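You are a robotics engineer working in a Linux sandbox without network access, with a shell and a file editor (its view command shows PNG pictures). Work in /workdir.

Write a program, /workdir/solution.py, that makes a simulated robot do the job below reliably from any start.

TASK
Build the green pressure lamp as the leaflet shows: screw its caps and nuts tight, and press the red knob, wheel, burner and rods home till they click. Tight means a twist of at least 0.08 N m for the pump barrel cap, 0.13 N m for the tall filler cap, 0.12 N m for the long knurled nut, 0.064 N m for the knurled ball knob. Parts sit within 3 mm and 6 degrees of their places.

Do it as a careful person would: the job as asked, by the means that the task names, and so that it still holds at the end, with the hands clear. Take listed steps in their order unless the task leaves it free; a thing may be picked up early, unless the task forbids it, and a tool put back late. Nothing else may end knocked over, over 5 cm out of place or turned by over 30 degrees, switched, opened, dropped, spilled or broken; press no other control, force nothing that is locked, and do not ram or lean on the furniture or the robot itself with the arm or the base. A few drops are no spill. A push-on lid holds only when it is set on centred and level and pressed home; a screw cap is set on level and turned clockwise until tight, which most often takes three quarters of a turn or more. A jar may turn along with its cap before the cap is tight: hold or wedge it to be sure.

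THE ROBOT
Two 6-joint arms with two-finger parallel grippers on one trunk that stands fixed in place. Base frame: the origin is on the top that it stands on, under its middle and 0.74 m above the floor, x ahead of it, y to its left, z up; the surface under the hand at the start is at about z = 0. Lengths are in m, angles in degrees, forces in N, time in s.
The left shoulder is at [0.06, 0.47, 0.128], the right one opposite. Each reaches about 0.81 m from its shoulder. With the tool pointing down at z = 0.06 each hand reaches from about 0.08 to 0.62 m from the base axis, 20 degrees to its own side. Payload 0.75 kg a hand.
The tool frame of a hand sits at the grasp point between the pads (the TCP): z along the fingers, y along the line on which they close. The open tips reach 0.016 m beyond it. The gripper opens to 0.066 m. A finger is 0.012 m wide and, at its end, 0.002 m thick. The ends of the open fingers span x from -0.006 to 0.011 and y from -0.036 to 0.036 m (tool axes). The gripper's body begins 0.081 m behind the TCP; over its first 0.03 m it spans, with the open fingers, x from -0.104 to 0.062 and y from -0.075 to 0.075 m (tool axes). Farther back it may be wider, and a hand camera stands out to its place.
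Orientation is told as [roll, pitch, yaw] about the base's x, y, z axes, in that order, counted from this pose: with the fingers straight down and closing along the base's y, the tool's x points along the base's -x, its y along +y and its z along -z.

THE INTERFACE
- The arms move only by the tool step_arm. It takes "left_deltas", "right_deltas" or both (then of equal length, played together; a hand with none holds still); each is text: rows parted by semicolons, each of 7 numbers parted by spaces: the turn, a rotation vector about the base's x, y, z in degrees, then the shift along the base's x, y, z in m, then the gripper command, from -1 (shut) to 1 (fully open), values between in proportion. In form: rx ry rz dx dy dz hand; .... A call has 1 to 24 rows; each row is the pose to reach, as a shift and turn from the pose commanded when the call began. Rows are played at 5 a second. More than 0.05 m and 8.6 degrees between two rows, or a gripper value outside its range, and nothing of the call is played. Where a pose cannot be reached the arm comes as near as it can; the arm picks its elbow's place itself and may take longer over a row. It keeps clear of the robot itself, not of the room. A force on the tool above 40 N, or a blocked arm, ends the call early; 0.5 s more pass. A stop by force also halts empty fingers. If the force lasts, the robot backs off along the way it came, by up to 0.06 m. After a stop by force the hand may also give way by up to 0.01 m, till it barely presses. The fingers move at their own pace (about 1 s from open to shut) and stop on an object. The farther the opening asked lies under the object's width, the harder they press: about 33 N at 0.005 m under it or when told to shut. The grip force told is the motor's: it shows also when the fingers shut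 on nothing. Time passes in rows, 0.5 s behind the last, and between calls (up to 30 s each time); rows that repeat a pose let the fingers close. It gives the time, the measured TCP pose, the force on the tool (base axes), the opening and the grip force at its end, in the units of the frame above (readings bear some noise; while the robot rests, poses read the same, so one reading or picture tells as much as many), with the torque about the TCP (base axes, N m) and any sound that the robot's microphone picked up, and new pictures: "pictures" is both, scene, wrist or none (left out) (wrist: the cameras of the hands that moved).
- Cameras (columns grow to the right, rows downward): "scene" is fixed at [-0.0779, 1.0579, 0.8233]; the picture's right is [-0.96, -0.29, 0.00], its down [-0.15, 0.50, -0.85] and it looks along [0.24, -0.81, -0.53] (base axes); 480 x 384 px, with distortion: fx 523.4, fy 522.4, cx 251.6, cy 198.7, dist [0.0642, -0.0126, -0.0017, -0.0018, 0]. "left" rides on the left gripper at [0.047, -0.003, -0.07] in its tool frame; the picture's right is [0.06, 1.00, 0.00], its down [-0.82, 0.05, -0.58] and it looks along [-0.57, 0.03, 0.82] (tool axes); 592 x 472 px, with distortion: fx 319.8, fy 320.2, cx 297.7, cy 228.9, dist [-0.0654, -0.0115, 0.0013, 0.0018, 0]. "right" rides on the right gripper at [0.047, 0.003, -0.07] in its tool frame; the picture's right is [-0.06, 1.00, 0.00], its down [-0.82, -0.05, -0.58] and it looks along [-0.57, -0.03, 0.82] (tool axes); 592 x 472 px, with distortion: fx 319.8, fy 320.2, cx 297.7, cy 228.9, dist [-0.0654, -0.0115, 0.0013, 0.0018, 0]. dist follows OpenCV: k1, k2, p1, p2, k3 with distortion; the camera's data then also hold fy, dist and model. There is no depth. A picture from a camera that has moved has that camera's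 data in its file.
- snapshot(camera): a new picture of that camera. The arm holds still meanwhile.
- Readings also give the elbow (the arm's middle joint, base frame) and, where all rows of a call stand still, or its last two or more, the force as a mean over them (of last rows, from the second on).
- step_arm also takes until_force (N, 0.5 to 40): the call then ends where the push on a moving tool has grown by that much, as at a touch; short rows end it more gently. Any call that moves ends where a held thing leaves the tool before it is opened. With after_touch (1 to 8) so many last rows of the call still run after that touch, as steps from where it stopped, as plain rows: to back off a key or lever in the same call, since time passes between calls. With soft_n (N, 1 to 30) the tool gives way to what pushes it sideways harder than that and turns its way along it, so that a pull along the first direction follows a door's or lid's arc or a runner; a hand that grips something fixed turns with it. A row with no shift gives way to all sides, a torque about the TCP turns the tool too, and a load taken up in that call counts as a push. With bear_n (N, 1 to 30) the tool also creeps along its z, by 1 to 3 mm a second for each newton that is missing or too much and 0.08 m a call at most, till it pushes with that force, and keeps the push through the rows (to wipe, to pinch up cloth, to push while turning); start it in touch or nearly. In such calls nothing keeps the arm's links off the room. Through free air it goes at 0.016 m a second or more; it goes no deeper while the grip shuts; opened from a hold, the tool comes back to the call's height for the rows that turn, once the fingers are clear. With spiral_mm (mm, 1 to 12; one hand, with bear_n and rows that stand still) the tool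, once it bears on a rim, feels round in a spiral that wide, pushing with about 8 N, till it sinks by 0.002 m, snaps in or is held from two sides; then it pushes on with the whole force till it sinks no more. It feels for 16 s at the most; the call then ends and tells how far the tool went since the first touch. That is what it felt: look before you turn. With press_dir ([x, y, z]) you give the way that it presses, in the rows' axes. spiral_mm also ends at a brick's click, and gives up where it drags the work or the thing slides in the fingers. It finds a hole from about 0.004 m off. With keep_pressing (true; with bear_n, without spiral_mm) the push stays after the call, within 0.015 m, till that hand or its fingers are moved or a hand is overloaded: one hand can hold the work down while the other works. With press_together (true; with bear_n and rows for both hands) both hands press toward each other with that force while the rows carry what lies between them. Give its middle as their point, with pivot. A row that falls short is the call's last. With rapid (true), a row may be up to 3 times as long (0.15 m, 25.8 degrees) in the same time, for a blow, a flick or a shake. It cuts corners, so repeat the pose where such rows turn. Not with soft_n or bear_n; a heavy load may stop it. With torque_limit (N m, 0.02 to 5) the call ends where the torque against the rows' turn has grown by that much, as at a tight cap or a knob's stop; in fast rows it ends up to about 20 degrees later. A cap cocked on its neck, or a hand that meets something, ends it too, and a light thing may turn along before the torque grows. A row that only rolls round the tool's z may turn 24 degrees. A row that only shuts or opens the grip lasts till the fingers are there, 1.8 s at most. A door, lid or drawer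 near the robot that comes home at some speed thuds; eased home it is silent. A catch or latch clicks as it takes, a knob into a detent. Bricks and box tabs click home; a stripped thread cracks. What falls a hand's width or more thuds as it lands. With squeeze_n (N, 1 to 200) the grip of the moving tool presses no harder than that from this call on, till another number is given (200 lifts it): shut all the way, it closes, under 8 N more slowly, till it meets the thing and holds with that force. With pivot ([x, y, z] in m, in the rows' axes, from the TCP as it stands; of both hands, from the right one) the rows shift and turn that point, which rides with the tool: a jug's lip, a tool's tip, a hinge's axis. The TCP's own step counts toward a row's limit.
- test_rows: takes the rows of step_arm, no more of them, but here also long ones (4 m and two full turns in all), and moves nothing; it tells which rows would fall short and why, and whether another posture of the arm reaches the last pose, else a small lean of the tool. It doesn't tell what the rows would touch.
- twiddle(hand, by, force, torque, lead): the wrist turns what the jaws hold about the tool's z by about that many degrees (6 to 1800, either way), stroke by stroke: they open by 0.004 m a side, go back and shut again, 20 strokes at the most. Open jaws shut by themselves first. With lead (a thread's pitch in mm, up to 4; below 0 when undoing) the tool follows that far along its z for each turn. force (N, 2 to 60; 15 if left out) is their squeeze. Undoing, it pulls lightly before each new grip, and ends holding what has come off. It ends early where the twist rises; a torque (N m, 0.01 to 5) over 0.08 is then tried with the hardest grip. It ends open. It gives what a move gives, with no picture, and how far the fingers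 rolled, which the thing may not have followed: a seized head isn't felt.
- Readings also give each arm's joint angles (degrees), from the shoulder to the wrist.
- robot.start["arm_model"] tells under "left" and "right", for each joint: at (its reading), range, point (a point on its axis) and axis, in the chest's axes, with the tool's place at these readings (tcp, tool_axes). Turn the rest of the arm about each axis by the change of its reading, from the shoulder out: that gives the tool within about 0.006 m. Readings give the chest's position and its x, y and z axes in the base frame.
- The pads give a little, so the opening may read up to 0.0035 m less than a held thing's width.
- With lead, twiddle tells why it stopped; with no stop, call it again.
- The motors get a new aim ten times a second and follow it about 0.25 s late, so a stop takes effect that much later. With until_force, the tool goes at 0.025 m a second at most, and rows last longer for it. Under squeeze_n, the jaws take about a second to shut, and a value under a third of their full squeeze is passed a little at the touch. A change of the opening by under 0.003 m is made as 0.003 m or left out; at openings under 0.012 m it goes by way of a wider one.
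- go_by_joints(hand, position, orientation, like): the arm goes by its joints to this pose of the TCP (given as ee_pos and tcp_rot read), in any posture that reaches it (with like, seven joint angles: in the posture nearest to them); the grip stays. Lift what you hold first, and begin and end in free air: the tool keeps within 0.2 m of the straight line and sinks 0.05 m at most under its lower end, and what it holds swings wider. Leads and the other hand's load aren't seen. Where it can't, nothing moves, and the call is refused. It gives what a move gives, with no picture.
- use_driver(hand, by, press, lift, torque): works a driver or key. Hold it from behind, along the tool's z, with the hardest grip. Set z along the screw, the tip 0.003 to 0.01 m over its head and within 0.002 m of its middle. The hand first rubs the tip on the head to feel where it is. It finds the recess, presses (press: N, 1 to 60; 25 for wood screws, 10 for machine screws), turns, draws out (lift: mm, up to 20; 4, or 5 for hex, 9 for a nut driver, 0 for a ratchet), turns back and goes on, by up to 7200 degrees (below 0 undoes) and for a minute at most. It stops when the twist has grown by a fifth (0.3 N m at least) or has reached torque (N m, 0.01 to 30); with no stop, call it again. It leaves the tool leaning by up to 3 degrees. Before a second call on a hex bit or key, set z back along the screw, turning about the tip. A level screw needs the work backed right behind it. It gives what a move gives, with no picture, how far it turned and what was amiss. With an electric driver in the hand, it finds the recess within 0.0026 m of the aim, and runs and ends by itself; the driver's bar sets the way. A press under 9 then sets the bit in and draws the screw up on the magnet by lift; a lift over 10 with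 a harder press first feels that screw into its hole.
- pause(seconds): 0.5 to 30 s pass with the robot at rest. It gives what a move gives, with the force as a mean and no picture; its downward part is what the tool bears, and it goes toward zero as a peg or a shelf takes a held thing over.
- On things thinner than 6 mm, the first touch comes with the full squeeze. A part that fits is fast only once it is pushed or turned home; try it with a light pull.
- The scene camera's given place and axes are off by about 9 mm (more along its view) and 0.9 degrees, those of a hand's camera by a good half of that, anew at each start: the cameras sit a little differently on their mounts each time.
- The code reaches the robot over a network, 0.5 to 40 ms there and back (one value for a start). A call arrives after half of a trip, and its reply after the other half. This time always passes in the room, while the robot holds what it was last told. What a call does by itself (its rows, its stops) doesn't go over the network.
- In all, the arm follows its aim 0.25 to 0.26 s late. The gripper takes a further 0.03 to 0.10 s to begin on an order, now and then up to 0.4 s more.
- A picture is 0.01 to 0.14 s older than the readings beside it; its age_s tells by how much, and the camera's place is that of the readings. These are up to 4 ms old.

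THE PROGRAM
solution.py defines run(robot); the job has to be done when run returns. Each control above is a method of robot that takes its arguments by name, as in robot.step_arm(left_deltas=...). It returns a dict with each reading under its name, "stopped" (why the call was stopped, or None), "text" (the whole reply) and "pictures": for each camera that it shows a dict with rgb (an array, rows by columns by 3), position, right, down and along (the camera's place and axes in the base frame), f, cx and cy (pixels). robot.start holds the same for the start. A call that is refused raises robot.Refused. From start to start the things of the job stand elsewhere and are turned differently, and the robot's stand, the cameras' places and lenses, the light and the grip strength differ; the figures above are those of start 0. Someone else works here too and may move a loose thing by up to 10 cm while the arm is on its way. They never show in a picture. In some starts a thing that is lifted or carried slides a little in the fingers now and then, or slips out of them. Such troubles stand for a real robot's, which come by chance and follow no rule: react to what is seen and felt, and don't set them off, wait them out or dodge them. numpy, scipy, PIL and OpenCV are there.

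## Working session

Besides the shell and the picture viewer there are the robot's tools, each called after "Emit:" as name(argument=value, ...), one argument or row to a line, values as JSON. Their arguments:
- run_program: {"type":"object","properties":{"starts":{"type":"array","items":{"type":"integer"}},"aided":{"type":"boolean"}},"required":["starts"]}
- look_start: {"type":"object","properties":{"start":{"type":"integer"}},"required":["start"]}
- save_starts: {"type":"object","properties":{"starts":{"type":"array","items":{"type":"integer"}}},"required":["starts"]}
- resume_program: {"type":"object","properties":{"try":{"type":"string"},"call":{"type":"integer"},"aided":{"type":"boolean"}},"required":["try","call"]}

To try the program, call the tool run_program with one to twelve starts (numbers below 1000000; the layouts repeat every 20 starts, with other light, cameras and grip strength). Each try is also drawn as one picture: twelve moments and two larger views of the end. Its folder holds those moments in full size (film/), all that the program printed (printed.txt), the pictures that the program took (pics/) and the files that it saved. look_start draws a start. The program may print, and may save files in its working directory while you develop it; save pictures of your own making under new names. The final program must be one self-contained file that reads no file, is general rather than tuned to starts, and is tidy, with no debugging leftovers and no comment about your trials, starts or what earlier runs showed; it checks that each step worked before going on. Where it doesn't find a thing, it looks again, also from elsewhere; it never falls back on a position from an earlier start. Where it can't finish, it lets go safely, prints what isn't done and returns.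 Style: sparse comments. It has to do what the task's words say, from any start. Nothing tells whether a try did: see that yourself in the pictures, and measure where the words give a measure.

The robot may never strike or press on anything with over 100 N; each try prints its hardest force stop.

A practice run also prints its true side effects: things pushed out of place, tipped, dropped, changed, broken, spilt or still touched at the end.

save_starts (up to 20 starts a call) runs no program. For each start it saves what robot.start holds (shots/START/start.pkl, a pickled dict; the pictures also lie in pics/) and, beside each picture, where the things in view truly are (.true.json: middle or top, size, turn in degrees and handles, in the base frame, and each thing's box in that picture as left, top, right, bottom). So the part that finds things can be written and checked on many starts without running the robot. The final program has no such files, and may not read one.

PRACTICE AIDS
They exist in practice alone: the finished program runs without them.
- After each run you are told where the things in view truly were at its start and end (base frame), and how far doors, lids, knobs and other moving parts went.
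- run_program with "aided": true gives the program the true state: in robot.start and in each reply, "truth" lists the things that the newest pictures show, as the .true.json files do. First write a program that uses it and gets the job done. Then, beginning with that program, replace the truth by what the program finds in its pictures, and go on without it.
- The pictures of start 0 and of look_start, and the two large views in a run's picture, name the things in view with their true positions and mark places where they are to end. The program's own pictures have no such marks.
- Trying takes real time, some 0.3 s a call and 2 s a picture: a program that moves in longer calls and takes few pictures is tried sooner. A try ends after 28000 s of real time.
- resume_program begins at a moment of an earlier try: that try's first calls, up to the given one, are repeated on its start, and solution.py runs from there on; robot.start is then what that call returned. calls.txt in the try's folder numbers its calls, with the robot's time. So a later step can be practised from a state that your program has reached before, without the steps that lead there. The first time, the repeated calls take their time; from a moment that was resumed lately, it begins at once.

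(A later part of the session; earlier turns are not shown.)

```bash
cd /workdir/dev; cat p6_find.py; cat p8_survey.py; cat exp8.py; cat exp7.py
```

```text
# ---------------------------------------------------------------- finding things

class Chart:
    """A picture made ready for searching: undistorted maps of edges by direction, of colours and of what is hidden."""

    HALF = np.array([330, 264])
    COARSE = 4

    def __init__(self, view, known):
        self.view = view
        grid = np.stack(np.meshgrid(*[np.arange(-h, h, dtype=np.float32) for h in self.HALF]), -1)
        rgb = view.sample(view.rgb, grid)
        coarse = grid[2::self.COARSE, 2::self.COARSE]
        depth, stuff, _ = (v.reshape(coarse.shape[:2]) for v in cast(known + view.hands, view.T[:3, 3], view.rays(coarse.reshape(-1, 2))))
        blind = cv2.dilate((np.isin(stuff, (FINGER, BODY)) | ~view.within(coarse)).astype(np.uint8), np.ones((3, 3)))
        self.depth = np.pad(np.where(blind, 0, depth)[1:-1, 1:-1], 1)
        tones = rgb @ OPPONENT.T
        gx, gy = (cv2.Sobel(tones, -1, *d) / 4 for d in ((1, 0), (0, 1)))
        xx, xy, yy = (gx * gx).sum(2), (gx * gy).sum(2), (gy * gy).sum(2)
        power = (xx + yy) / (2 * cv2.blur(tones[..., 0], (5, 5)) + 80) ** 2
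        strength, angle = power / (power + 0.06 ** 2), np.arctan2(2 * xy, xx - yy)
        self.edges = []
        for a in np.arange(8) * np.pi / 4:
            edge = cv2.dilate(strength * np.maximum(np.cos(angle - np.float32(a)), 0) ** 2, np.ones((3, 3)))
            self.edges.append((100 * (cv2.blur(edge, (3, 3)) - 0.5 * cv2.blur(edge, (21, 21)))).astype(np.int8))
        self.edges = np.array(self.edges)
        tones = view.tones(cv2.blur(rgb, (3, 3)))
        self.colours = np.array([(100 * evidence(stuff, tones)).astype(np.int8) for stuff in range(ANY + 1)])

    def at(self, uv):
        u, v = (np.clip(uv[..., k] + self.HALF[k] + 0.5, 0, 2 * self.HALF[k] - 1).astype(np.int32) for k in (0, 1))
        return v, u

    def tint(self, stuff, P):
        """The evidence for the stuff at the points, 0 where they cannot be seen."""
        v, u = self.at(self.view.project(P))
        seen = self.depth[v // self.COARSE, u // self.COARSE] > norm(P - self.view.T[:3, 3], axis=-1) - 12 * MM
        return self.colours[stuff, v, u] * seen / 100

    def scores(self, thing, shifts, step=6.0, inset=2.5):
        """For each shift of the thing: the sums of edge and of colour evidence, and the number of points seen."""
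        view = self.view
        edges = Edges(view, [thing], [thing], step, whole=True)
        P = edges.P.astype(np.float32) + shifts[:, None].astype(np.float32)
        uv = view.project(P)
        v, u = self.at(uv)
        seen = self.depth[v // self.COARSE, u // self.COARSE] > norm(P - view.T[:3, 3], axis=2) - 12 * MM
        way = np.round(np.arctan2(*edges.normal.T[::-1]) / (np.pi / 8)).astype(int) % 8
        colour = 0
        for side, stuff, other in zip((-inset, inset), edges.stuff, edges.stuff[::-1]):
            there = self.at(uv + side * edges.normal)
            colour = colour + np.where(stuff == GREY, -0.5 * np.maximum(self.colours[(other, *there)], 0),
                                       self.colours[(stuff, *there)])
        return np.array([(self.edges[way, v, u] * seen).sum(1) / 100, (colour * seen).sum(1) / 100, seen.sum(1)])


def square(half, pitch):
    s = np.arange(-half, half + pitch / 2, pitch) * MM
    return np.array([(x, y, 0) for x in s for y in s])


def lock(world, view, half):
    """Finds the tank within half millimetres of where it is thought to be, and the board from there."""
    tank, arm = world.things['tank'], view.arm
    chart, shifts = Chart(view, []), square(half, 4)
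    _, colour, seen = chart.scores(tank, shifts, 14.0, 7.0)
    shift = shifts[np.argmax(colour / (seen + 60))]
    middle = tank.T[:3, 3] + 0.06 * Z
    g = view.slopes((middle + shift)[None])[0]
    H = np.c_[g, np.cross(middle + shift, g)] @ -arm.camera_sway(len(world.P))
    world.update(H, g @ shift, 7 ** 2 * np.eye(2))


def polish(thing, views, known, S):
    """Fits one part to several pictures; returns the share of its edges that matched, and their number."""
    start, hits = thing.local, np.zeros(0)
    for reach in (9, 4, 3):
        seen = [(view, Edges(view, [thing], [thing, *known, *view.hands], 3.5)) for view in views]
        seen = [(view, edges) for view, edges in seen if len(edges.P)]
        if not seen:
            return 0.0, 0
        centre = apply(thing.T, thing.cloud.mean(0))
        J = np.vstack([np.c_[e.push, np.cross(e.P - centre, e.push)] for _, e in seen])
        offsets, merit = (np.vstack(v) for v in zip(*[crossings(view, e, reach) for view, e in seen]))
        L = lever(centre - thing.T[:3, 3])
        z0 = np.linalg.solve(L, gap(thing.local, start))
        d, _, _, hits = match(J, offsets, merit, S, z0, explore(J, offsets, merit, S, reach) if reach > 4 else np.zeros(6))
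        thing.local = nudge(thing.local, L @ d)
    return hits.mean(), len(hits)


def attitudes(part, fallen):
    """The turns in which a part may stand, or lie."""
    if part.name == 'burner':
        return [rot(Z * yaw) @ rot(Y * 72 * DEG) @ rot(Z * roll * DEG) for yaw in np.arange(40) * 9 * DEG
                for roll in ((150, 180, 210, 0, 45, 90, 270, 315) if fallen else (150, 180, 210))]
    radius, height = np.ptp(part.cloud, axis=0)[1:] / (2, 1)
    n = int(np.clip(height / (0.8 * MM), 24, 60))
    lying = [rot(Z * yaw) @ rot(Y * 90 * DEG) for yaw in np.arange(n) * 2 * np.pi / n]
    if not fallen:
        return lying[:n // 2] if part.name == 'nut' else [np.eye(3)]
    standing = [rot(Z * yaw * DEG) @ R for R in (np.eye(3), rot(X * np.pi))[:2 - (part.name in REVERSIBLE)]
                for yaw in (range(0, 360, 30) if len(part.shapes) > 1 else (0,))]
    return standing * int(height < 5 * radius) + lying * int(height > 0.85 * radius and part.name != 'hood')


def candidates(part, charts, known, zone, fallen, extra=()):
    """The poses in the zone (two corners) that best explain the pictures, as (share, number, pose)."""
    low, high = np.array(zone, float) * MM
    counts = np.ceil((high - low) / 0.11).astype(int)
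    size, clutter = (high - low) / counts, cKDTree(np.vstack([apply(t.T, t.cloud) for t in known[1:]]))
    grid = np.array(list(itertools.product(*[np.arange(-s / 2, s / 2 + 2 * MM, 3 * MM) for s in size], [0.0])))
    stuff, rough = part.shapes[0].stuff[-2 if part.name == 'hood' else 2], []
    for tile in np.ndindex(*counts):
        centre = np.r_[low + (np.array(tile) + 0.5) * size, 0]
        level, sky = floor(centre + grid), centre + 30 * Z
        top = np.maximum(30 - cast(known, sky, unit(grid - 30 * Z))[0], 0)
        ground = np.r_[(grid + level[:, None] * Z)[top < 0.06], (grid + top[:, None] * Z)[(top > 0.06) & fallen]]
        for R in attitudes(part, fallen):
            centre[2] = ((part.middle - part.cloud) @ R[2]).max()
            shifts = ground[clutter.query(centre + ground, distance_upper_bound=5 * MM)[0] > 5 * MM]
            if stuff in (BRASS, GREEN, RED, DARK):
                marks = (centre + shifts)[:, None] + min(4 * MM, centre[2] / 3) * np.array([X, -X, Y, -Y])
                shifts = shifts[sum(chart.tint(stuff, marks).mean(1) for chart in charts) > 0.3]
            if len(shifts):
                thing = part.at(frame(centre - R @ part.middle, R))
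                edge, colour, seen = sum(chart.scores(thing, shifts) for chart in charts)
                score = (edge + 0.25 * colour) / (seen + 0.3 * seen.max() + 20)
                for _ in range(3):
                    k = score.argmax()
                    rough.append((score[k], centre + shifts[k], shifted(thing.local, shifts[k])))
                    score[norm(shifts - shifts[k], axis=1) < 15 * MM] = -9
    chosen = []
    for score, place, T in sorted(rough, key=lambda r: -r[0]):
        near = [other for at, other in chosen if norm(place - at) < 10 * MM]
        new = all(T[:3, 2] @ other[:3, 2] < 0.8 for other in near) and len(near) < 1 + 2 * fallen
        if len(chosen) < 5 + 9 * fallen and score > 0 and new:
            chosen.append((place, T))
    loose = spread([3, 3, 2 + 2 * fallen], 10 if part.name == 'burner' else [3 + 3 * fallen, 3 + 3 * fallen, 8])
    ghosts = [part.at(T) for T in (*extra, *[T for _, T in chosen])]
    return [(*polish(ghost, [chart.view for chart in charts], known, loose), ghost.local) for ghost in ghosts]


def enough(name):
    """The share of a part's edges that has to match."""
    return 0.33 if name == 'burner' else 0.45


def find(world, zones, views, fallen=False, extra=()):
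    """Enters the parts that the pictures show in their zones; the best match has first claim to a spot."""
    known, options = list(world.things.values()), []
    charts = [Chart(view, known) for view in views if view.placed]
    for name, zone in zones.items() if charts else ():
        middle = np.r_[np.mean(zone, 0) * MM, 0]
        near = sorted(charts, key=lambda chart: norm(chart.view.T[:3, 3] + 0.2 * chart.view.T[:3, 2] - middle))
        likely = [*extra, HOMES[name]] if name in HOMES else extra
        for share, count, T in candidates(world.kit[name], near[:4 if name in LARGE or fallen else 9], known, zone,
                                          fallen, likely):
            options.append((share * count / (count + 6) - enough(name), name, T))
    say('  find', ' '.join('%s %.2f %s' % (name, merit, pose(T)) for merit, name, T in sorted(options, key=lambda o: -o[0])[:3]))  #D
    for merit, name, T in sorted(options, key=lambda option: -option[0]):
        others = cKDTree(np.vstack([apply(t.T, t.cloud) for t in world.things.values()][1:]))
        crowded = (others.query(apply(T, world.kit[name].outline))[0] < 3 * MM).mean() > (0.5 if fallen else 0.2)
        if merit > 0 and name not in world.things and not crowded:
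            world.put(name, T, spread(1, 3))


def track(views, part, near, far):
    """Fits one part to pictures. It is taken to have moved far only where that explains them clearly better.
    Returns whether it was seen."""
    world, need = views[0].arm.world, enough(part.name)
    before = world.save()
    best, most = before, max(need - 0.15, 0.26)
    for cov, handicap in ((near, 0.0), (0.2 * far, 0.08), (far, 0.13)):
        world.load(before)
        world.blur(part, cov)
        share = world.fit(views, [part]) - handicap
        if share > most:
            best, most = world.save(), share
        if most > need + 0.15:
            break
    world.load(best)
    return best is not before


# ---------------------------------------------------------------- looking round

SURVEY = [('left', (-30, 170), -30, 65), ('left', (0, 260), -80, 55), ('left', (-150, -40), -80, 55),
          ('right', (-140, -110), 70, 65), ('right', (-160, -240), 100, 70), ('right', (-20, -150), 100, 65),
          ('right', (40, -160), 30, 62), ('right', (110, -300), 0, 58), ('right', (-30, -320), 20, 70),
          ('right', (-50, -320), -40, 60), ('right', (40, -350), -50, 65)]


def look(arm):
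    """Takes a picture and places it by what stands firm."""
    view = arm.world.snap(arm)
    view.placed = arm.world.register(view)
    return view


def get_bearings(world):
    tank, views = world.put('tank', spot(0, 0, BOARD_TOP), spread([0.7, 0.7, 0.1], [0.1, 0.1, 1])), []
    for arm, side in ((world.left, 1), (world.right, -1)):
        for way, slope in ((-60, 55), (-40, 62), (-80, 50), (-55, 68)):
            aim(arm, np.array([0, 0.04 * side, 0.06]), way * side, slope, 0.3)
            view = world.snap(arm)
            any(world.fit([view], arm.fingers, 0.6, spread(0.3, 0.3)) > 0.6 for _ in range(3))
            before = world.save()
            lock(world, view, 100)
            if world.register(view, [world.board, tank], 0.47):
                views.append(view)
                break
            world.load(before)
        else:
            raise Trouble('the tank is not to be seen')
    return views


def survey(world):
    """Finds the board, both arms' errors and the parts."""
    views = get_bearings(world)
    for name, T in HOMES.items():
        if name not in ZONES:
            world.put(name, T, spread([0.7, 0.7, 0.1], [0.5, 0.5, 1]))
    for side, at, way, slope in SURVEY:
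        arm = getattr(world, side)
        aim(arm, np.r_[at, 15] * MM, way, slope, 0.3)
        views.append(look(arm))
    for _ in range(2):
        find(world, {name: zone for name, zone in ZONES.items() if name not in world.things}, views)


def by_nearness(world, point):
    return sorted(world.arms, key=lambda arm: norm(arm.base[:2, 3] - point[:2]))


def seek(world, step):
    """Looks for a part where it was seen last, and then ever farther from there."""
    name, seat = step.name, step.place.pose(world)
    last = world.last_seen.get(name, frame(np.r_[np.mean(ZONES.get(name, np.zeros((2, 2))), 0) * MM, 0]))
    start, views = last[:2, 3] / MM, []
    tiles = sorted(itertools.product((-220, -20, 160), range(-400, 401, 200)), key=lambda at: norm(at - start))
    for at, half in [(start, 130), *[(tile, 110) for tile in tiles]]:
        target = np.r_[at, 15] * MM
        for turn in (-50, 50, 0):
            for arm in by_nearness(world, target):
                out = target - arm.base[:3, 3]
                with contextlib.suppress(Trouble):
                    aim(arm, target, np.arctan2(out[1], out[0]) / DEG + turn, 62, 0.28)
                    views.append(look(arm))
                    break
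        find(world, {name: np.add(at, [[-half], [half]])}, views[-6:], True, [last, seat])
        if name in world.things:
            world.things[name].firm = False
            return
    raise Trouble(f'the {name} is nowhere to be seen')


def wide_hole(view, part, known, height):
    """The evidence that the nut's end at this height has the wide hole, not the narrow one; 0 where it is unseen."""
    P = apply(part.T, [r * MM * heading(a) + height * Z for r in (4.7, 8.2) for a in np.arange(12) * np.pi / 6])
    eye, uv = view.T[:3, 3], view.project(P)
    seen = view.within(uv) & (cast([part, *known, *view.hands], eye, unit(P - eye))[0] > norm(P - eye, axis=1) - 0.5 * MM)
    inner, outer = view.tones(view.sample(view.rgb, uv[None])[0])[:, 0].reshape(2, -1)
    return (unit(eye - P[0]) @ part.T[:3, 2]) ** 2 * (ramp(outer - inner, 0.1, 0.6) * seen.reshape(2, -1).all(0)).mean()


def which_way(part, views, known):
    """Fits a part to the pictures, also end over end. Gives the better pose, its match and how clearly it is better."""
    ghosts = [part.at(part.T @ frame(part.middle, R) @ frame(-part.middle)) for R in (np.eye(3), rot(X * np.pi))]
    ghosts = ghosts[:1 if part.name in LARGE else 2]
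    shares, counts = np.array([polish(ghost, views, known, spread(2, 5)) for ghost in ghosts]).T
    merits = (shares - 0.3) * counts / max(counts.mean(), 1) + 0.03 * np.array([ghost.T[2, 2] for ghost in ghosts])
    if part.name == 'nut':
        merits += [sum(wide_hole(view, ghost, known, 0) - wide_hole(view, ghost, known, 2 * part.middle[2])
                       for view in views) for ghost in ghosts]
    say('  inspect', part.name, shares, counts, merits, pose(ghosts[merits.argmax()].T))  #D
    return ghosts[merits.argmax()].T, shares.max(), np.ptp(merits) if part.name == 'nut' else 1


def inspect(world, part):
    """Looks closely at a part from two sides or more, and makes out which end is which."""
    views, axis, known = [], part.T[:3, 2], [t for t in world.things.values() if t is not part]
    middle, outline = apply(part.T, part.middle), apply(part.T, part.outline)

    def suits(i):
        eye = middle - far[i] * lines[i]
        return (cast(known, eye, unit(outline - eye))[0] > norm(outline - eye, axis=1) - 2 * MM).mean() > clear

    for clear, arm in itertools.product((0.85, 0.85, 0.5, 0.1), by_nearness(world, middle)):
        Q, lines, far, roll = sights(arm, middle, np.array([0.13, 0.18, 0.24]) + part.sizes.max(), (28, 40, 52, 64))
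        cost = 4 * np.abs(np.abs(lines @ axis) - 0.72) + 6 * far + 0.2 * np.abs(roll)
        for view in views:
            cost += 5 * np.maximum(lines @ unit(middle - view.T[:3, 3]) - 0.6, 0)
        with contextlib.suppress(Trouble):
            visit(arm, Q, cost, suits)
            views.append(look(arm))
        T, share, lead = which_way(part, views, known)
        if len(views) > 1 and (lead > 0.5 or share < enough(part.name) - 0.08):
            break
    if share < enough(part.name) - 0.08:
        world.lose(part)
        raise Trouble(f'the {part.name} is not where it was')
    host = world.things['tank'] if middle[2] > 0.07 else world.board
    if len(part.shapes) == 1 and abs(T[2, 2]) < 0.9:
        T = T @ spot(0, 0, 0, np.arctan2(T[2, 1], T[2, 0]) / DEG)
    world.put(part.name, inv(host.T) @ T, spread(0.7, 1.5), host).firm = True
TRIES = 4
KEY = {'pump cap': 'pump barrel cap', 'filler cap': 'tall filler cap', 'nut': 'long knurled nut'}
def tr(arm, name):
    out = {}
    for a in (arm.other,):
        r = arm.world.robot.snapshot(camera=a.side)
        for t in r.get('truth') or []:
            if t['name'] == KEY[name] or 'tank' in t['name'] or 'fount' in t['name']: out[t['name'][-4:]] = (t['centre'], t.get('yaw'), t.get('tilt'))
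    return out
def nip(self, twist):
    arm = self.arm
    say('NIP start', tr(arm, NAME))
    if START % 2:
        middle, play = arm.lag(arm.q)
        arm.send([chain(angles(arm.command) - 18 * GIVE * arm.J[2])[0]] * 2)
        say('NIP pressed', arm.force, tr(arm, NAME))
    most = 0
    for k in range(30):
        self.to(self.angle + (1 if k < 6 else 2) * DEG)
        most = max(most, self.twist())
        if k % 3 == 2: say('NIP', '%.1f %.1f twist %.2f' % (self.angle / DEG, self.turned() / DEG, self.twist()), arm.force, tr(arm, NAME))
        if self.twist() > 0.45: break
    return most > 0.14
Stroke.nip = nip
def run(robot):
    global NAME
    world = begin(robot)
    names = {0: ['plunger', 'pump cap'], 1: ['strainer', 'filler cap'], 2: ['generator', 'nut']}[START // 2 % 3]
    NAME = names[1]
    do(world, names)
    say('FINAL', tr(world.left, NAME), tr(world.right, NAME))
run = wrap_run(run)
TRIES = 4
def run(robot):
    world = begin(robot)
    do(world, ALL[:6] if START in (29, 30, 31, 33) else ALL[6:])
    for a in world.arms: park(a)
run = wrap_run(run)
```

```bash
cd /workdir/runs; for s in 0 1 2 3 4 5; do echo == $s; grep -E "NIP|turn |stroke|RESULT|FINAL|TROUBLE" 014_start$s/out.txt | cut -c1-190 | awk '/NIP start/{f=1} f' | head -42; done | head -230
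```

```text
== 0
216/251 NIP start {' cap': ([0.31, -0.091, 0.087], -102.0, 0)}
217/252      turn True 95.7 94.6 [  1.25 -62.28  87.7 ] [-0.9 -1.5  1.2] twist 0.05 Mtool 0.05 op 27.0
218/252      turn True 96.7 94.7 [  1.25 -62.29  87.7 ] [-0.8 -1.4  0.9] twist 0.19 Mtool 0.19 op 27.0
219/253      turn True 97.7 95.8 [  1.26 -62.29  87.71] [-1.9 -2.7  0.4] twist 0.19 Mtool 0.19 op 27.0
220/253 NIP 97.7 95.8 twist 0.19 [-1.9 -2.7  0.4] {' cap': ([0.31, -0.091, 0.087], -103.0, 0)}
221/254      turn True 98.7 97.0 [  1.14 -62.28  87.71] [-1.1 -3.4  0.6] twist 0.20 Mtool 0.20 op 27.0
222/255      turn True 99.7 97.7 [  1.12 -62.28  87.7 ] [-1.5 -3.  -0.4] twist 0.19 Mtool 0.19 op 27.0
223/255      turn True 100.7 99.0 [ -0.39 -62.13  87.89] [-1.8 -1.1 -0.1] twist 0.16 Mtool 0.16 op 27.0
224/255 NIP 100.7 99.0 twist 0.16 [-1.8 -1.1 -0.1] {' cap': ([0.309, -0.091, 0.087], -106.0, 0)}
225/256      turn True 102.7 101.0 [ -0.41 -61.87  87.9 ] [0.7 2.4 3.3] twist 0.20 Mtool 0.20 op 27.0
226/257      turn True 104.7 102.9 [ -0.48 -61.83  87.88] [-3.3 -1.6 -0.6] twist 0.26 Mtool 0.26 op 27.0
227/258      turn True 106.7 104.3 [ -0.86 -61.32  87.71] [-2.6 -1.2 -0.3] twist 0.23 Mtool 0.23 op 27.0
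228/258 NIP 106.7 104.3 twist 0.23 [-2.6 -1.2 -0.3] {' cap': ([0.308, -0.09, 0.087], -109.0, 0)}
229/258      turn True 108.7 106.7 [ -2.22 -60.51  87.68] [-3.8 -1.1  0.6] twist 0.27 Mtool 0.27 op 27.0
230/259      turn True 110.7 108.6 [ -2.45 -60.38  87.7 ] [-2.4  1.   5.6] twist 0.32 Mtool 0.32 op 27.0
231/260      turn True 112.7 110.6 [ -2.56 -60.64  87.72] [-3.7 -2.6 -0.2] twist 0.31 Mtool 0.31 op 27.0
232/260 NIP 112.7 110.6 twist 0.31 [-3.7 -2.6 -0.2] {' cap': ([0.307, -0.088, 0.087], -111.0, 0)}
233/261      turn True 114.7 112.4 [ -3.01 -60.33  87.63] [-2.8  0.   6.2] twist 0.38 Mtool 0.38 op 27.0
234/262      turn True 116.7 115.2 [ -3.13 -60.76  87.71] [-4.5 -3.7 -0.2] twist 0.31 Mtool 0.31 op 27.0
235/262      turn True 118.7 117.0 [ -3.54 -60.55  87.62] [-5.7 -4.5  1.9] twist 0.07 Mtool 0.07 op 26.9
236/262 NIP 118.7 117.0 twist 0.07 [-5.7 -4.5  1.9] {' cap': ([0.306, -0.087, 0.087], -112.0, 0)}
237/263      turn True 120.7 119.3 [ -3.91 -61.17  87.71] [-5.5 -4.9 -0.5] twist 0.20 Mtool 0.20 op 26.6
238/264      turn True 122.7 120.7 [ -4.29 -61.12  87.69] [-6.  -4.2  0. ] twist 0.32 Mtool 0.32 op 26.4
239/265      turn True 124.7 122.8 [ -4.63 -61.1   87.8 ] [-3.3 -0.1  3.4] twist 0.35 Mtool 0.35 op 26.4
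240/265 NIP 124.7 122.8 twist 0.35 [-3.3 -0.1  3.4] {' cap': ([0.306, -0.086, 0.087], -112.0, 0)}
241/266      turn True 126.7 124.6 [ -4.76 -61.41  87.8 ] [-4.9 -4.2  1.2] twist 0.38 Mtool 0.38 op 26.4
242/266      turn True 128.7 126.9 [ -5.32 -61.21  87.78] [-6.2 -4.7  4.7] twist 0.40 Mtool 0.40 op 26.2
243/267      turn True 130.7 129.1 [ -5.44 -61.44  87.78] [-5.7 -3.8  6.1] twist 0.34 Mtool 0.34 op 25.9
244/267 NIP 130.7 129.1 twist 0.34 [-5.7 -3.8  6.1] {' cap': ([0.306, -0.085, 0.087], -113.0, 0)}
245/268      turn True 132.7 131.3 [ -5.96 -62.03  87.49] [-7.1 -3.6  5.5] twist 0.28 Mtool 0.28 op 25.8
246/269      turn True 134.7 133.2 [ -6.3  -62.32  87.49] [-7.9 -5.4  6.7] twist 0.18 Mtool 0.18 op 25.3
247/270      turn True 136.7 135.4 [ -6.62 -62.44  87.77] [-10.1  -7.5   5.1] twist 0.20 Mtool 0.20 op 25.0
248/270 NIP 136.7 135.4 twist 0.20 [-10.1  -7.5   5.1] {' cap': ([0.306, -0.085, 0.087], -113.0, 0)}
249/270      turn True 138.7 137.7 [ -6.16 -62.86  87.74] [-9.4 -8.2  3. ] twist 0.13 Mtool 0.13 op 20.6
250/271      turn True 140.7 139.4 [ -6.56 -63.07  87.75] [-10.9 -10.5   3.4] twist 0.20 Mtool 0.20 op 20.5
251/272      turn True 142.7 141.5 [ -7.   -63.26  87.74] [-9.6 -7.6  4.2] twist 0.19 Mtool 0.19 op 20.2
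252/272 NIP 142.7 141.5 twist 0.19 [-9.6 -7.6  4.2] {' cap': ([0.308, -0.082, 0.087], -110.0, 0)}
253/273      turn True 144.7 143.6 [ -7.51 -63.56  87.74] [-9.1 -8.7  6.9] twist 0.26 Mtool 0.26 op 19.8
254/273      turn True 146.7 145.3 [ -7.81 -63.77  87.83] [-11.4 -13.4   4.9] twist 0.29 Mtool 0.29 op 19.8
255/274      turn True 148.7 147.5 [ -7.97 -63.99  88.  ] [-11.6 -13.4   4.1] twist 0.31 Mtool 0.31 op 19.5
256/274 NIP 148.7 147.5 twist 0.31 [-11.6 -13.4   4.1] {' cap': ([0.308, -0.082, 0.087], -110.0, 0)}
260/277    stroke True (0.2 -58.5 68.2|-1.3 2.4 149.1) tank (2.6 -5.2 12.2|-0.1 0.2 -2.8)
== 1
203/226 NIP start {' cap': ([0.362, -0.091, 0.087], -97.0, 0)}
205/227 NIP pressed [ 0.7  0.9 13.4] {' cap': ([0.362, -0.091, 0.087], -97.0, 0)}
206/228      turn True 181.0 180.1 [  1.43 -60.89  85.96] [ 4.1  3.6 16. ] twist 0.17 Mtool 0.17 op 27.8
207/228      turn True 182.0 181.2 [  1.42 -60.94  85.88] [ 2.3  3.3 15.3] twist 0.14 Mtool 0.14 op 27.8
208/229      turn True 183.0 182.1 [  1.35 -61.    85.89] [ 2.1  1.6 14.9] twist 0.16 Mtool 0.16 op 27.8
209/229 NIP 183.0 182.1 twist 0.16 [ 2.1  1.6 14.9] {' cap': ([0.361, -0.091, 0.087], -99.0, 0)}
210/230      turn True 184.0 183.2 [  1.35 -61.04  85.88] [-1.1 -0.6 13. ] twist 0.18 Mtool 0.18 op 27.8
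211/230      turn True 185.0 184.1 [  1.36 -61.03  85.88] [-0.2 -1.2 12.4] twist 0.16 Mtool 0.16 op 27.8
212/231      turn True 186.0 185.1 [  1.39 -61.    85.86] [ 2.   1.7 15.9] twist 0.16 Mtool 0.16 op 27.8
213/231 NIP 186.0 185.1 twist 0.16 [ 2.   1.7 15.9] {' cap': ([0.361, -0.091, 0.087], -102.0, 0)}
214/232      turn True 188.0 187.0 [  1.28 -60.92  85.75] [ 2.2  1.7 16.4] twist 0.18 Mtool 0.18 op 27.8
215/233      turn True 190.0 189.0 [  1.29 -61.04  85.78] [ 3.   3.4 15.2] twist 0.17 Mtool 0.17 op 27.8
216/233      turn True 192.0 190.5 [  1.23 -61.01  85.66] [ 2.4  2.6 14.1] twist 0.26 Mtool 0.26 op 27.8
217/233 NIP 192.0 190.5 twist 0.26 [ 2.4  2.6 14.1] {' cap': ([0.361, -0.091, 0.087], -107.0, 0)}
218/234      turn True 194.0 192.7 [  1.15 -61.42  85.46] [ 2.1  2.8 14. ] twist 0.28 Mtool 0.28 op 27.8
219/235      turn True 196.0 194.8 [  1.16 -61.48  85.07] [-1.  -1.5 10.6] twist 0.28 Mtool 0.28 op 27.8
220/236      turn True 198.0 196.6 [  1.13 -61.06  84.68] [-1.  -1.9 10.4] twist 0.31 Mtool 0.31 op 27.8
221/236 NIP 198.0 196.6 twist 0.31 [-1.  -1.9 10.4] {' cap': ([0.361, -0.091, 0.087], -107.0, 0)}
222/236      turn True 200.0 198.1 [  1.1  -61.2   84.34] [ 2.5  3.7 13.5] twist 0.27 Mtool 0.27 op 27.8
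223/237      turn True 202.0 198.2 [  1.11 -61.21  84.34] [ 1.8  4.1 15.4] twist 0.21 Mtool 0.21 op 27.8
224/238      turn True 204.0 198.3 [  1.   -61.19  84.24] [ 0.3  1.1 14.8] twist 0.17 Mtool 0.17 op 27.8
225/238 NIP 204.0 198.3 twist 0.17 [ 0.3  1.1 14.8] {' cap': ([0.361, -0.092, 0.087], -107.0, 0)}
226/238      turn True 206.0 198.3 [  1.04 -61.29  84.18] [-1.5  0.5 10.8] twist 0.19 Mtool 0.19 op 27.8
227/239      turn True 208.0 198.5 [  0.94 -61.36  84.12] [-2.2  0.5 12.4] twist 0.27 Mtool 0.27 op 27.9
228/240      turn True 210.0 198.6 [  1.03 -61.37  84.03] [-3.8  1.2 13. ] twist 0.22 Mtool 0.22 op 27.9
229/240 NIP 210.0 198.6 twist 0.22 [-3.8  1.2 13. ] {' cap': ([0.361, -0.092, 0.087], -107.0, 0)}
230/241      turn True 212.0 198.6 [  1.09 -61.67  83.93] [-2.8  2.9 12.7] twist 0.19 Mtool 0.19 op 27.9
231/241      turn True 214.0 198.6 [  1.08 -61.68  83.92] [-2.8  3.9 15.1] twist 0.19 Mtool 0.19 op 27.9
232/242      turn True 216.0 198.8 [  1.07 -61.75  83.91] [ 1.2  6.6 15.6] twist 0.23 Mtool 0.23 op 27.9
233/242 NIP 216.0 198.8 twist 0.23 [ 1.2  6.6 15.6] {' cap': ([0.361, -0.092, 0.087], -107.0, 0)}
234/243      turn True 218.0 198.9 [  1.09 -61.77  83.66] [ 0.5  8.1 18.3] twist 0.11 Mtool 0.11 op 28.1
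235/244      turn True 220.0 199.0 [  1.12 -61.87  83.5 ] [-1.2  7.4 15.6] twist 0.14 Mtool 0.14 op 28.1
236/244      turn True 222.0 199.0 [  1.09 -61.94  83.48] [-2.3  7.5 16.7] twist 0.11 Mtool 0.11 op 28.1
237/244 NIP 222.0 199.0 twist 0.11 [-2.3  7.5 16.7] {' cap': ([0.361, -0.092, 0.087], -107.0, 0)}
238/245      turn True 224.0 199.0 [  1.09 -62.06  83.33] [ 0.1 11.  18.3] twist 0.15 Mtool 0.15 op 28.1
239/246      turn True 226.0 199.0 [  1.01 -62.47  83.17] [-1.8 10.9 17.6] twist 0.15 Mtool 0.15 op 28.1
240/246      turn True 228.0 199.0 [  1.12 -62.55  83.15] [-1.6 10.9 18.6] twist 0.15 Mtool 0.15 op 28.1
241/246 NIP 228.0 199.0 twist 0.15 [-1.6 10.9 18.6] {' cap': ([0.362, -0.092, 0.087], -107.0, 0)}
242/247      turn True 230.0 199.0 [  1.24 -62.63  83.14] [-0.8 11.  17.9] twist 0.13 Mtool 0.13 op 28.1
243/248      turn True 232.0 199.0 [  1.4  -62.98  82.98] [-0.5 11.9 17.4] twist 0.15 Mtool 0.15 op 28.1
244/249      turn True 234.0 199.0 [  1.68 -63.28  83.01] [-2.7 11.4 18.2] twist 0.12 Mtool 0.12 op 28.1
245/249 NIP 234.0 199.0 twist 0.12 [-2.7 11.4 18.2] {' cap': ([0.362, -0.093, 0.087], -107.0, 1)}
== 2
207/238 NIP start {' cap': ([0.371, 0.023, 0.092], 21.0, 0)}
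208/238      turn True 117.3 116.0 [ 8.73 49.27 92.7 ] [ 0.   0.3 -0.5] twist -0.05 Mtool -0.05 op 28.6
209/239      turn True 118.3 116.2 [ 8.71 49.25 92.7 ] [ 0.6 -0.9  1.6] twist 0.19 Mtool 0.19 op 28.6
210/240      turn True 119.3 117.2 [ 8.6  49.24 92.74] [ 2.  -3.5  2.7] twist 0.30 Mtool 0.30 op 28.6
211/240 NIP 119.3 117.2 twist 0.30 [ 2.  -3.5  2.7] {' cap': ([0.371, 0.023, 0.092], 20.0, 0)}
212/240      turn True 120.3 118.2 [ 8.48 49.16 92.74] [ 2.1 -2.   2.3] twist 0.29 Mtool 0.29 op 28.6
213/241      turn True 121.3 118.9 [ 8.4  49.13 92.65] [ 4.  -5.6  5. ] twist 0.34 Mtool 0.34 op 28.6
214/242      turn True 122.3 119.5 [ 8.38 49.15 92.64] [ 3.8 -5.2  4.9] twist 0.36 Mtool 0.36 op 28.6
215/242 NIP 122.3 119.5 twist 0.36 [ 3.8 -5.2  4.9] {' cap': ([0.371, 0.023, 0.092], 19.0, 0)}
216/243      turn True 124.3 121.4 [ 8.42 49.12 92.66] [ 5.4 -7.7  6.6] twist 0.41 Mtool 0.41 op 28.6
217/243      turn True 126.3 123.3 [ 8.63 49.15 92.66] [ 4.7 -5.9  5. ] twist 0.45 Mtool 0.45 op 28.6
221/245    stroke True (0.6 58.1 69.4|-1.9 -1.9 135.0) tank (1.6 -5.1 12.3|-0.0 0.1 -9.2)
224/247 RESULT filler cap True 159s (0.7 58.4 69.3|-1.1 -2.3 135.2) []
226/247 FINAL {' cap': ([0.371, 0.023, 0.092], 15.0, 0)} {' cap': ([0.371, 0.023, 0.092], 15.0, 0)}
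== 3
202/227 NIP start {' cap': ([0.309, 0.034, 0.092], -150.0, 0)}
204/228 NIP pressed [  8.2 -11.1  19.3] {' cap': ([0.309, 0.034, 0.092], -150.0, 0)}
205/228      turn True 11.0 10.0 [ 0.   63.81 93.83] [ 2.1 -2.9 13.5] twist 0.03 Mtool 0.03 op 29.6
206/229      turn True 12.0 10.7 [ 0.03 63.81 93.63] [ 5.  -6.  14.8] twist 0.08 Mtool 0.08 op 29.6
207/230      turn True 13.0 11.6 [ 0.02 63.83 93.53] [ 5.  -6.2 14.5] twist 0.08 Mtool 0.08 op 29.3
208/230 NIP 13.0 11.6 twist 0.08 [ 5.  -6.2 14.5] {' cap': ([0.309, 0.034, 0.092], -150.0, 0)}
209/230      turn True 14.0 12.8 [ 0.04 63.96 93.15] [ 6.7 -8.5 16.8] twist 0.04 Mtool 0.04 op 29.3
210/231      turn True 15.0 13.9 [ 0.01 63.99 93.04] [ 5.8 -8.2 14.2] twist 0.06 Mtool 0.06 op 29.3
211/232      turn True 16.0 15.3 [ 0.01 64.16 92.83] [ 2.6 -4.  11.9] twist 0.01 Mtool 0.01 op 29.3
212/232 NIP 16.0 15.3 twist 0.01 [ 2.6 -4.  11.9] {' cap': ([0.309, 0.034, 0.092], -150.0, 0)}
213/233      turn True 18.0 16.9 [ 0.13 64.12 92.54] [ 1.  -1.2  9.9] twist 0.07 Mtool 0.07 op 28.9
214/233      turn True 20.0 18.6 [ 0.53 64.21 92.71] [ 6.6 -8.1 15.8] twist 0.12 Mtool 0.12 op 28.9
215/234      turn True 22.0 20.5 [ 0.61 64.13 92.63] [ 6.2 -8.7 15.6] twist 0.23 Mtool 0.23 op 28.9
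216/234 NIP 22.0 20.5 twist 0.23 [ 6.2 -8.7 15.6] {' cap': ([0.309, 0.034, 0.092], -152.0, 0)}
217/235      turn True 24.0 22.2 [ 0.48 64.12 92.54] [-0.5 -0.3  9.3] twist 0.21 Mtool 0.21 op 28.9
218/235      turn True 26.0 24.2 [ 0.59 64.11 92.52] [ 4.3 -5.1 12.7] twist 0.35 Mtool 0.35 op 28.5
219/236      turn True 28.0 25.7 [ 0.57 64.03 92.52] [ 5.6 -9.8 15.3] twist 0.37 Mtool 0.37 op 28.5
220/236 NIP 28.0 25.7 twist 0.37 [ 5.6 -9.8 15.3] {' cap': ([0.309, 0.034, 0.092], -156.0, 0)}
221/237      turn True 30.0 27.8 [ 0.61 63.91 92.44] [ 6.1 -9.8 17.2] twist 0.37 Mtool 0.37 op 28.5
222/238      turn True 32.0 29.9 [ 0.46 63.83 92.42] [ 5.6 -8.4 15. ] twist 0.42 Mtool 0.42 op 28.5
223/238      turn True 34.0 31.7 [ 0.45 63.75 92.24] [ 4.9 -8.8 15.1] twist 0.51 Mtool 0.51 op 28.5
224/238 NIP 34.0 31.7 twist 0.51 [ 4.9 -8.8 15.1] {' cap': ([0.309, 0.034, 0.092], -161.0, 0)}
228/240    stroke True (0.3 58.2 69.1|1.3 -0.3 -59.0) tank (3.2 4.9 12.1|-0.1 0.1 4.5)
231/241 RESULT filler cap True 152s (0.1 58.4 69.2|1.2 -0.0 -59.0) []
233/241 FINAL {' cap': ([0.308, 0.033, 0.092], -160.0, 0)} {' cap': ([0.308, 0.033, 0.092], -160.0, 0)}
== 4
310/368 NIP start {' nut': ([0.335, -0.077, 0.14], 146.0, 0)}
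311/369      turn True 2.8 1.8 [-25.56   2.91 141.26] [-3.  -4.1 -0.5] twist 0.08 Mtool 0.08 op 19.7
312/370      turn True 3.8 3.0 [-24.96   2.94 141.12] [3.4 3.5 3.4] twist 0.05 Mtool 0.05 op 19.7
313/370      turn True 4.8 3.5 [-24.97   2.85 141.09] [-1.8 -3.5 -0.5] twist 0.10 Mtool 0.10 op 19.7
314/370 NIP 4.8 3.5 twist 0.10 [-1.8 -3.5 -0.5] {' nut': ([0.335, -0.077, 0.139], 145.0, 0)}
315/371      turn True 5.8 5.0 [-24.89   2.82 141.18] [-2.6 -4.5 -1.3] twist 0.10 Mtool 0.10 op 19.7
316/372      turn True 6.8 5.8 [-25.17   2.73 141.41] [-3.9 -5.3 -1.1] twist 0.09 Mtool 0.09 op 19.7
317/373      turn True 7.8 7.0 [-25.1    2.7  141.39] [-3.  -6.3  0.7] twist 0.08 Mtool 0.08 op 19.7
318/373 NIP 7.8 7.0 twist 0.08 [-3.  -6.3  0.7] {' nut': ([0.335, -0.077, 0.14], 141.0, 0)}
319/373      turn True 9.8 8.6 [-25.09   2.61 141.44] [-2.6 -4.7  0.8] twist 0.12 Mtool 0.12 op 19.7
320/374      turn True 11.8 10.7 [-25.     2.59 141.44] [-2.9 -4.3  0.2] twist 0.14 Mtool 0.14 op 19.7
321/375      turn True 13.8 12.8 [-25.01   2.61 141.53] [ 0.3 -0.1 -0.2] twist 0.11 Mtool 0.11 op 19.7
322/375 NIP 13.8 12.8 twist 0.11 [ 0.3 -0.1 -0.2] {' nut': ([0.335, -0.077, 0.14], 136.0, 0)}
323/376      turn True 15.8 14.7 [-24.9    2.72 141.43] [ 0.5 -1.9  1.1] twist 0.14 Mtool 0.14 op 19.7
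324/376      turn True 17.8 16.8 [-24.92   2.72 141.46] [-2.4 -5.1 -0.1] twist 0.15 Mtool 0.15 op 19.7
325/377      turn True 19.8 18.6 [-24.92   2.6  141.56] [-2.7 -5.7  0.6] twist 0.14 Mtool 0.14 op 19.7
326/377 NIP 19.8 18.6 twist 0.14 [-2.7 -5.7  0.6] {' nut': ([0.335, -0.077, 0.14], 130.0, 0)}
327/378      turn True 21.8 20.6 [-24.92   2.62 141.57] [-3.1 -4.9 -0.8] twist 0.10 Mtool 0.10 op 19.7
328/379      turn True 23.8 22.9 [-24.96   2.5  141.6 ] [-2.1 -4.6  1. ] twist 0.16 Mtool 0.16 op 19.7
329/380      turn True 25.8 25.0 [-24.98   2.49 141.69] [ 0.1 -2.1 -0.7] twist 0.12 Mtool 0.12 op 19.7
330/380 NIP 25.8 25.0 twist 0.12 [ 0.1 -2.1 -0.7] {' nut': ([0.335, -0.077, 0.14], 124.0, 0)}
331/380      turn True 27.8 27.0 [-24.95   2.57 141.71] [-0.6 -0.8  0.7] twist 0.10 Mtool 0.10 op 19.7
332/381      turn True 29.8 29.0 [-24.89   2.56 141.7 ] [ 0.5 -0.6  0.5] twist 0.10 Mtool 0.10 op 19.7
333/382      turn True 31.8 30.9 [-24.91   2.59 141.61] [-2.2 -3.2 -0.5] twist 0.12 Mtool 0.12 op 19.7
334/382 NIP 31.8 30.9 twist 0.12 [-2.2 -3.2 -0.5] {' nut': ([0.335, -0.077, 0.14], 118.0, 0)}
335/383      turn True 33.8 32.7 [-24.91   2.58 141.62] [-4.  -5.1 -0.3] twist 0.13 Mtool 0.13 op 19.7
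336/384      turn True 35.8 34.8 [-24.93   2.51 141.66] [-3. -5.  0.] twist 0.14 Mtool 0.14 op 19.7
337/384      turn True 37.8 37.0 [-25.06   2.61 141.74] [1.1 0.9 0.1] twist 0.13 Mtool 0.13 op 19.7
338/384 NIP 37.8 37.0 twist 0.13 [1.1 0.9 0.1] {' nut': ([0.335, -0.077, 0.14], 112.0, 0)}
339/385      turn True 39.8 38.8 [-24.98   2.61 141.66] [-0.1 -1.9 -0.1] twist 0.14 Mtool 0.14 op 19.7
340/386      turn True 41.8 40.9 [-25.09   2.6  141.74] [-3.5 -5.2  0. ] twist 0.15 Mtool 0.15 op 19.7
341/387      turn True 43.8 43.0 [-25.08   2.62 141.72] [ 1.3 -0.5 -0.3] twist 0.11 Mtool 0.11 op 19.8
342/387 NIP 43.8 43.0 twist 0.11 [ 1.3 -0.5 -0.3] {' nut': ([0.335, -0.077, 0.14], 106.0, 1)}
343/388      turn True 45.8 44.9 [-25.01   2.62 141.73] [-3.5 -5.8  0.5] twist 0.13 Mtool 0.13 op 19.8
344/388      turn True 47.8 47.0 [-25.14   2.61 141.74] [-2.5 -4.5 -0.4] twist 0.13 Mtool 0.13 op 19.8
345/389      turn True 49.8 49.3 [-25.41   2.35 142.14] [ 0.4 -1.1 -0.3] twist 0.06 Mtool 0.06 op 19.8
346/389 NIP 49.8 49.3 twist 0.06 [ 0.4 -1.1 -0.3] {' nut': ([0.334, -0.078, 0.14], 100.0, 1)}
347/390      turn True 51.8 51.1 [-25.01   2.89 141.83] [-2.3 -3.8 -0.3] twist 0.13 Mtool 0.13 op 19.8
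348/390      turn True 53.8 53.2 [-25.04   2.9  141.82] [-1.6 -4.2 -0.3] twist 0.16 Mtool 0.16 op 19.8
349/391      turn True 55.8 54.9 [-25.2    2.75 141.81] [-1.3 -4.7 -0.2] twist 0.10 Mtool 0.10 op 19.8
350/391 NIP 55.8 54.9 twist 0.10 [-1.3 -4.7 -0.2] {' nut': ([0.335, -0.077, 0.14], 94.0, 1)}
354/393    stroke True (-26.9 -0.1 113.6|-1.1 -1.2 -82.0) tank (3.0 2.1 12.1|-0.0 0.1 -1.3)
== 5
307/357 NIP start {' nut': ([0.28, -0.028, 0.139], 120.0, 0)}
309/358 NIP pressed [ 5.1 10.  20. ] {' nut': ([0.28, -0.029, 0.139], 121.0, 0)}
310/359      turn True 2.6 1.3 [-29.19  -0.19 143.85] [ 4.8 10.6 21.9] twist 0.08 Mtool 0.08 op 19.9
311/360      turn True 3.6 2.0 [-29.21  -0.19 143.83] [ 2.6  7.5 18.3] twist 0.10 Mtool 0.10 op 19.9
312/361      turn True 4.6 3.2 [-29.2   -0.18 143.84] [ 1.4  2.2 16.9] twist 0.15 Mtool 0.15 op 19.9
313/361 NIP 4.6 3.2 twist 0.15 [ 1.4  2.2 16.9] {' nut': ([0.28, -0.029, 0.139], 119.0, 0)}
314/361      turn True 5.6 4.0 [-29.23  -0.2  143.85] [ 1.2  1.8 16.6] twist 0.11 Mtool 0.11 op 19.9
315/362      turn True 6.6 5.1 [-29.26  -0.33 143.73] [ 1.2  2.8 16.7] twist 0.11 Mtool 0.11 op 19.9
316/363      turn True 7.6 6.1 [-29.36  -0.32 143.73] [ 0.9  1.4 16.5] twist 0.08 Mtool 0.08 op 19.9
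317/363 NIP 7.6 6.1 twist 0.08 [ 0.9  1.4 16.5] {' nut': ([0.28, -0.029, 0.139], 116.0, 0)}
318/364      turn True 9.6 8.2 [-29.33  -0.35 143.64] [ 0.2 -1.7 12.3] twist 0.09 Mtool 0.09 op 19.9
319/364      turn True 11.6 10.3 [-29.43  -0.45 143.54] [ 4.4  5.8 18.8] twist 0.11 Mtool 0.11 op 19.9
320/365      turn True 13.6 12.1 [-29.46  -0.55 143.44] [ 1.   2.6 16.1] twist 0.14 Mtool 0.14 op 19.9
321/365 NIP 13.6 12.1 twist 0.14 [ 1.   2.6 16.1] {' nut': ([0.28, -0.029, 0.139], 112.0, 0)}
322/366      turn True 15.6 14.1 [-29.48  -0.58 143.43] [ 1.   1.7 15.7] twist 0.10 Mtool 0.10 op 19.9
323/367      turn True 17.6 16.1 [-29.6   -0.38 143.53] [ 1.3  2.5 16.4] twist 0.13 Mtool 0.13 op 19.9
324/368      turn True 19.6 18.2 [-29.63  -0.53 143.41] [ 0.7  2.1 16.9] twist 0.11 Mtool 0.11 op 19.9
325/368 NIP 19.6 18.2 twist 0.11 [ 0.7  2.1 16.9] {' nut': ([0.28, -0.029, 0.139], 107.0, 0)}
326/369      turn True 21.6 20.1 [-29.65  -0.55 143.31] [ 1.   1.2 15. ] twist 0.16 Mtool 0.16 op 19.9
327/369      turn True 23.6 22.0 [-29.77  -0.52 143.32] [ 0.7  0.4 13.7] twist 0.15 Mtool 0.15 op 19.9
328/370      turn True 25.6 24.4 [-29.79  -0.76 143.08] [-2.4 -3.7 12. ] twist 0.09 Mtool 0.09 op 19.8
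329/370 NIP 25.6 24.4 twist 0.09 [-2.4 -3.7 12. ] {' nut': ([0.28, -0.029, 0.139], 103.0, 0)}
330/371      turn True 27.6 26.1 [-29.88  -0.83 142.99] [-1.3 -3.  10.7] twist 0.08 Mtool 0.08 op 19.8
331/372      turn True 29.6 28.3 [-29.8   -1.07 142.7 ] [-1.8 -3.4 11.4] twist 0.14 Mtool 0.14 op 19.8
332/372      turn True 31.6 30.0 [-29.89  -1.19 142.57] [-0.4 -0.6 10.5] twist 0.14 Mtool 0.14 op 19.8
333/372 NIP 31.6 30.0 twist 0.14 [-0.4 -0.6 10.5] {' nut': ([0.28, -0.029, 0.139], 100.0, 0)}
334/373      turn True 33.6 32.0 [-30.02  -1.43 142.37] [-0.2 -0.5 12. ] twist 0.20 Mtool 0.20 op 19.6
335/374      turn True 35.6 33.8 [-30.03  -1.56 142.15] [ 0.2  1.4 15.5] twist 0.20 Mtool 0.20 op 19.6
336/375      turn True 37.6 36.0 [-30.15  -1.78 142.03] [ 2.4  4.4 17.2] twist 0.23 Mtool 0.23 op 19.8
337/375 NIP 37.6 36.0 twist 0.23 [ 2.4  4.4 17.2] {' nut': ([0.28, -0.029, 0.139], 100.0, 0)}
338/376      turn True 39.6 38.4 [-30.39  -2.01 141.75] [ 0.6  2.8 18.6] twist 0.11 Mtool 0.11 op 19.6
339/376      turn True 41.6 40.8 [-30.71  -2.68 141.44] [-0.7 -0.7 14.1] twist 0.07 Mtool 0.07 op 19.3
340/377      turn True 43.6 42.3 [-30.92  -2.97 141.31] [-2.6 -2.7 11.6] twist 0.13 Mtool 0.13 op 19.2
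341/377 NIP 43.6 42.3 twist 0.13 [-2.6 -2.7 11.6] {' nut': ([0.28, -0.029, 0.139], 100.0, 0)}
342/378      turn True 45.6 44.1 [-31.06  -3.3  141.29] [-1.3 -4.6 11.7] twist 0.19 Mtool 0.19 op 19.1
343/378      turn True 47.6 46.0 [-31.17  -3.53 141.19] [-1.1 -2.8 12.1] twist 0.27 Mtool 0.27 op 19.1
344/379      turn True 49.6 47.9 [-31.39  -3.8  141.08] [-1.7 -3.  12.9] twist 0.30 Mtool 0.30 op 19.1
345/379 NIP 49.6 47.9 twist 0.30 [-1.7 -3.  12.9] {' nut': ([0.28, -0.029, 0.139], 100.0, 0)}
346/380      turn True 51.6 49.9 [-31.73  -4.05 141.04] [-2.1 -3.7 12.6] twist 0.28 Mtool 0.28 op 18.9
347/381      turn True 53.6 52.6 [-32.13  -4.3  140.72] [-3.6 -7.  11.4] twist 0.17 Mtool 0.17 op 18.4
348/382      turn True 55.6 53.9 [-32.27  -4.61 140.43] [-3.3 -5.3 14.2] twist 0.22 Mtool 0.22 op 18.4
349/382 NIP 55.6 53.9 twist 0.22 [-3.3 -5.3 14.2] {' nut': ([0.28, -0.028, 0.139], 100.0, 0)}
```

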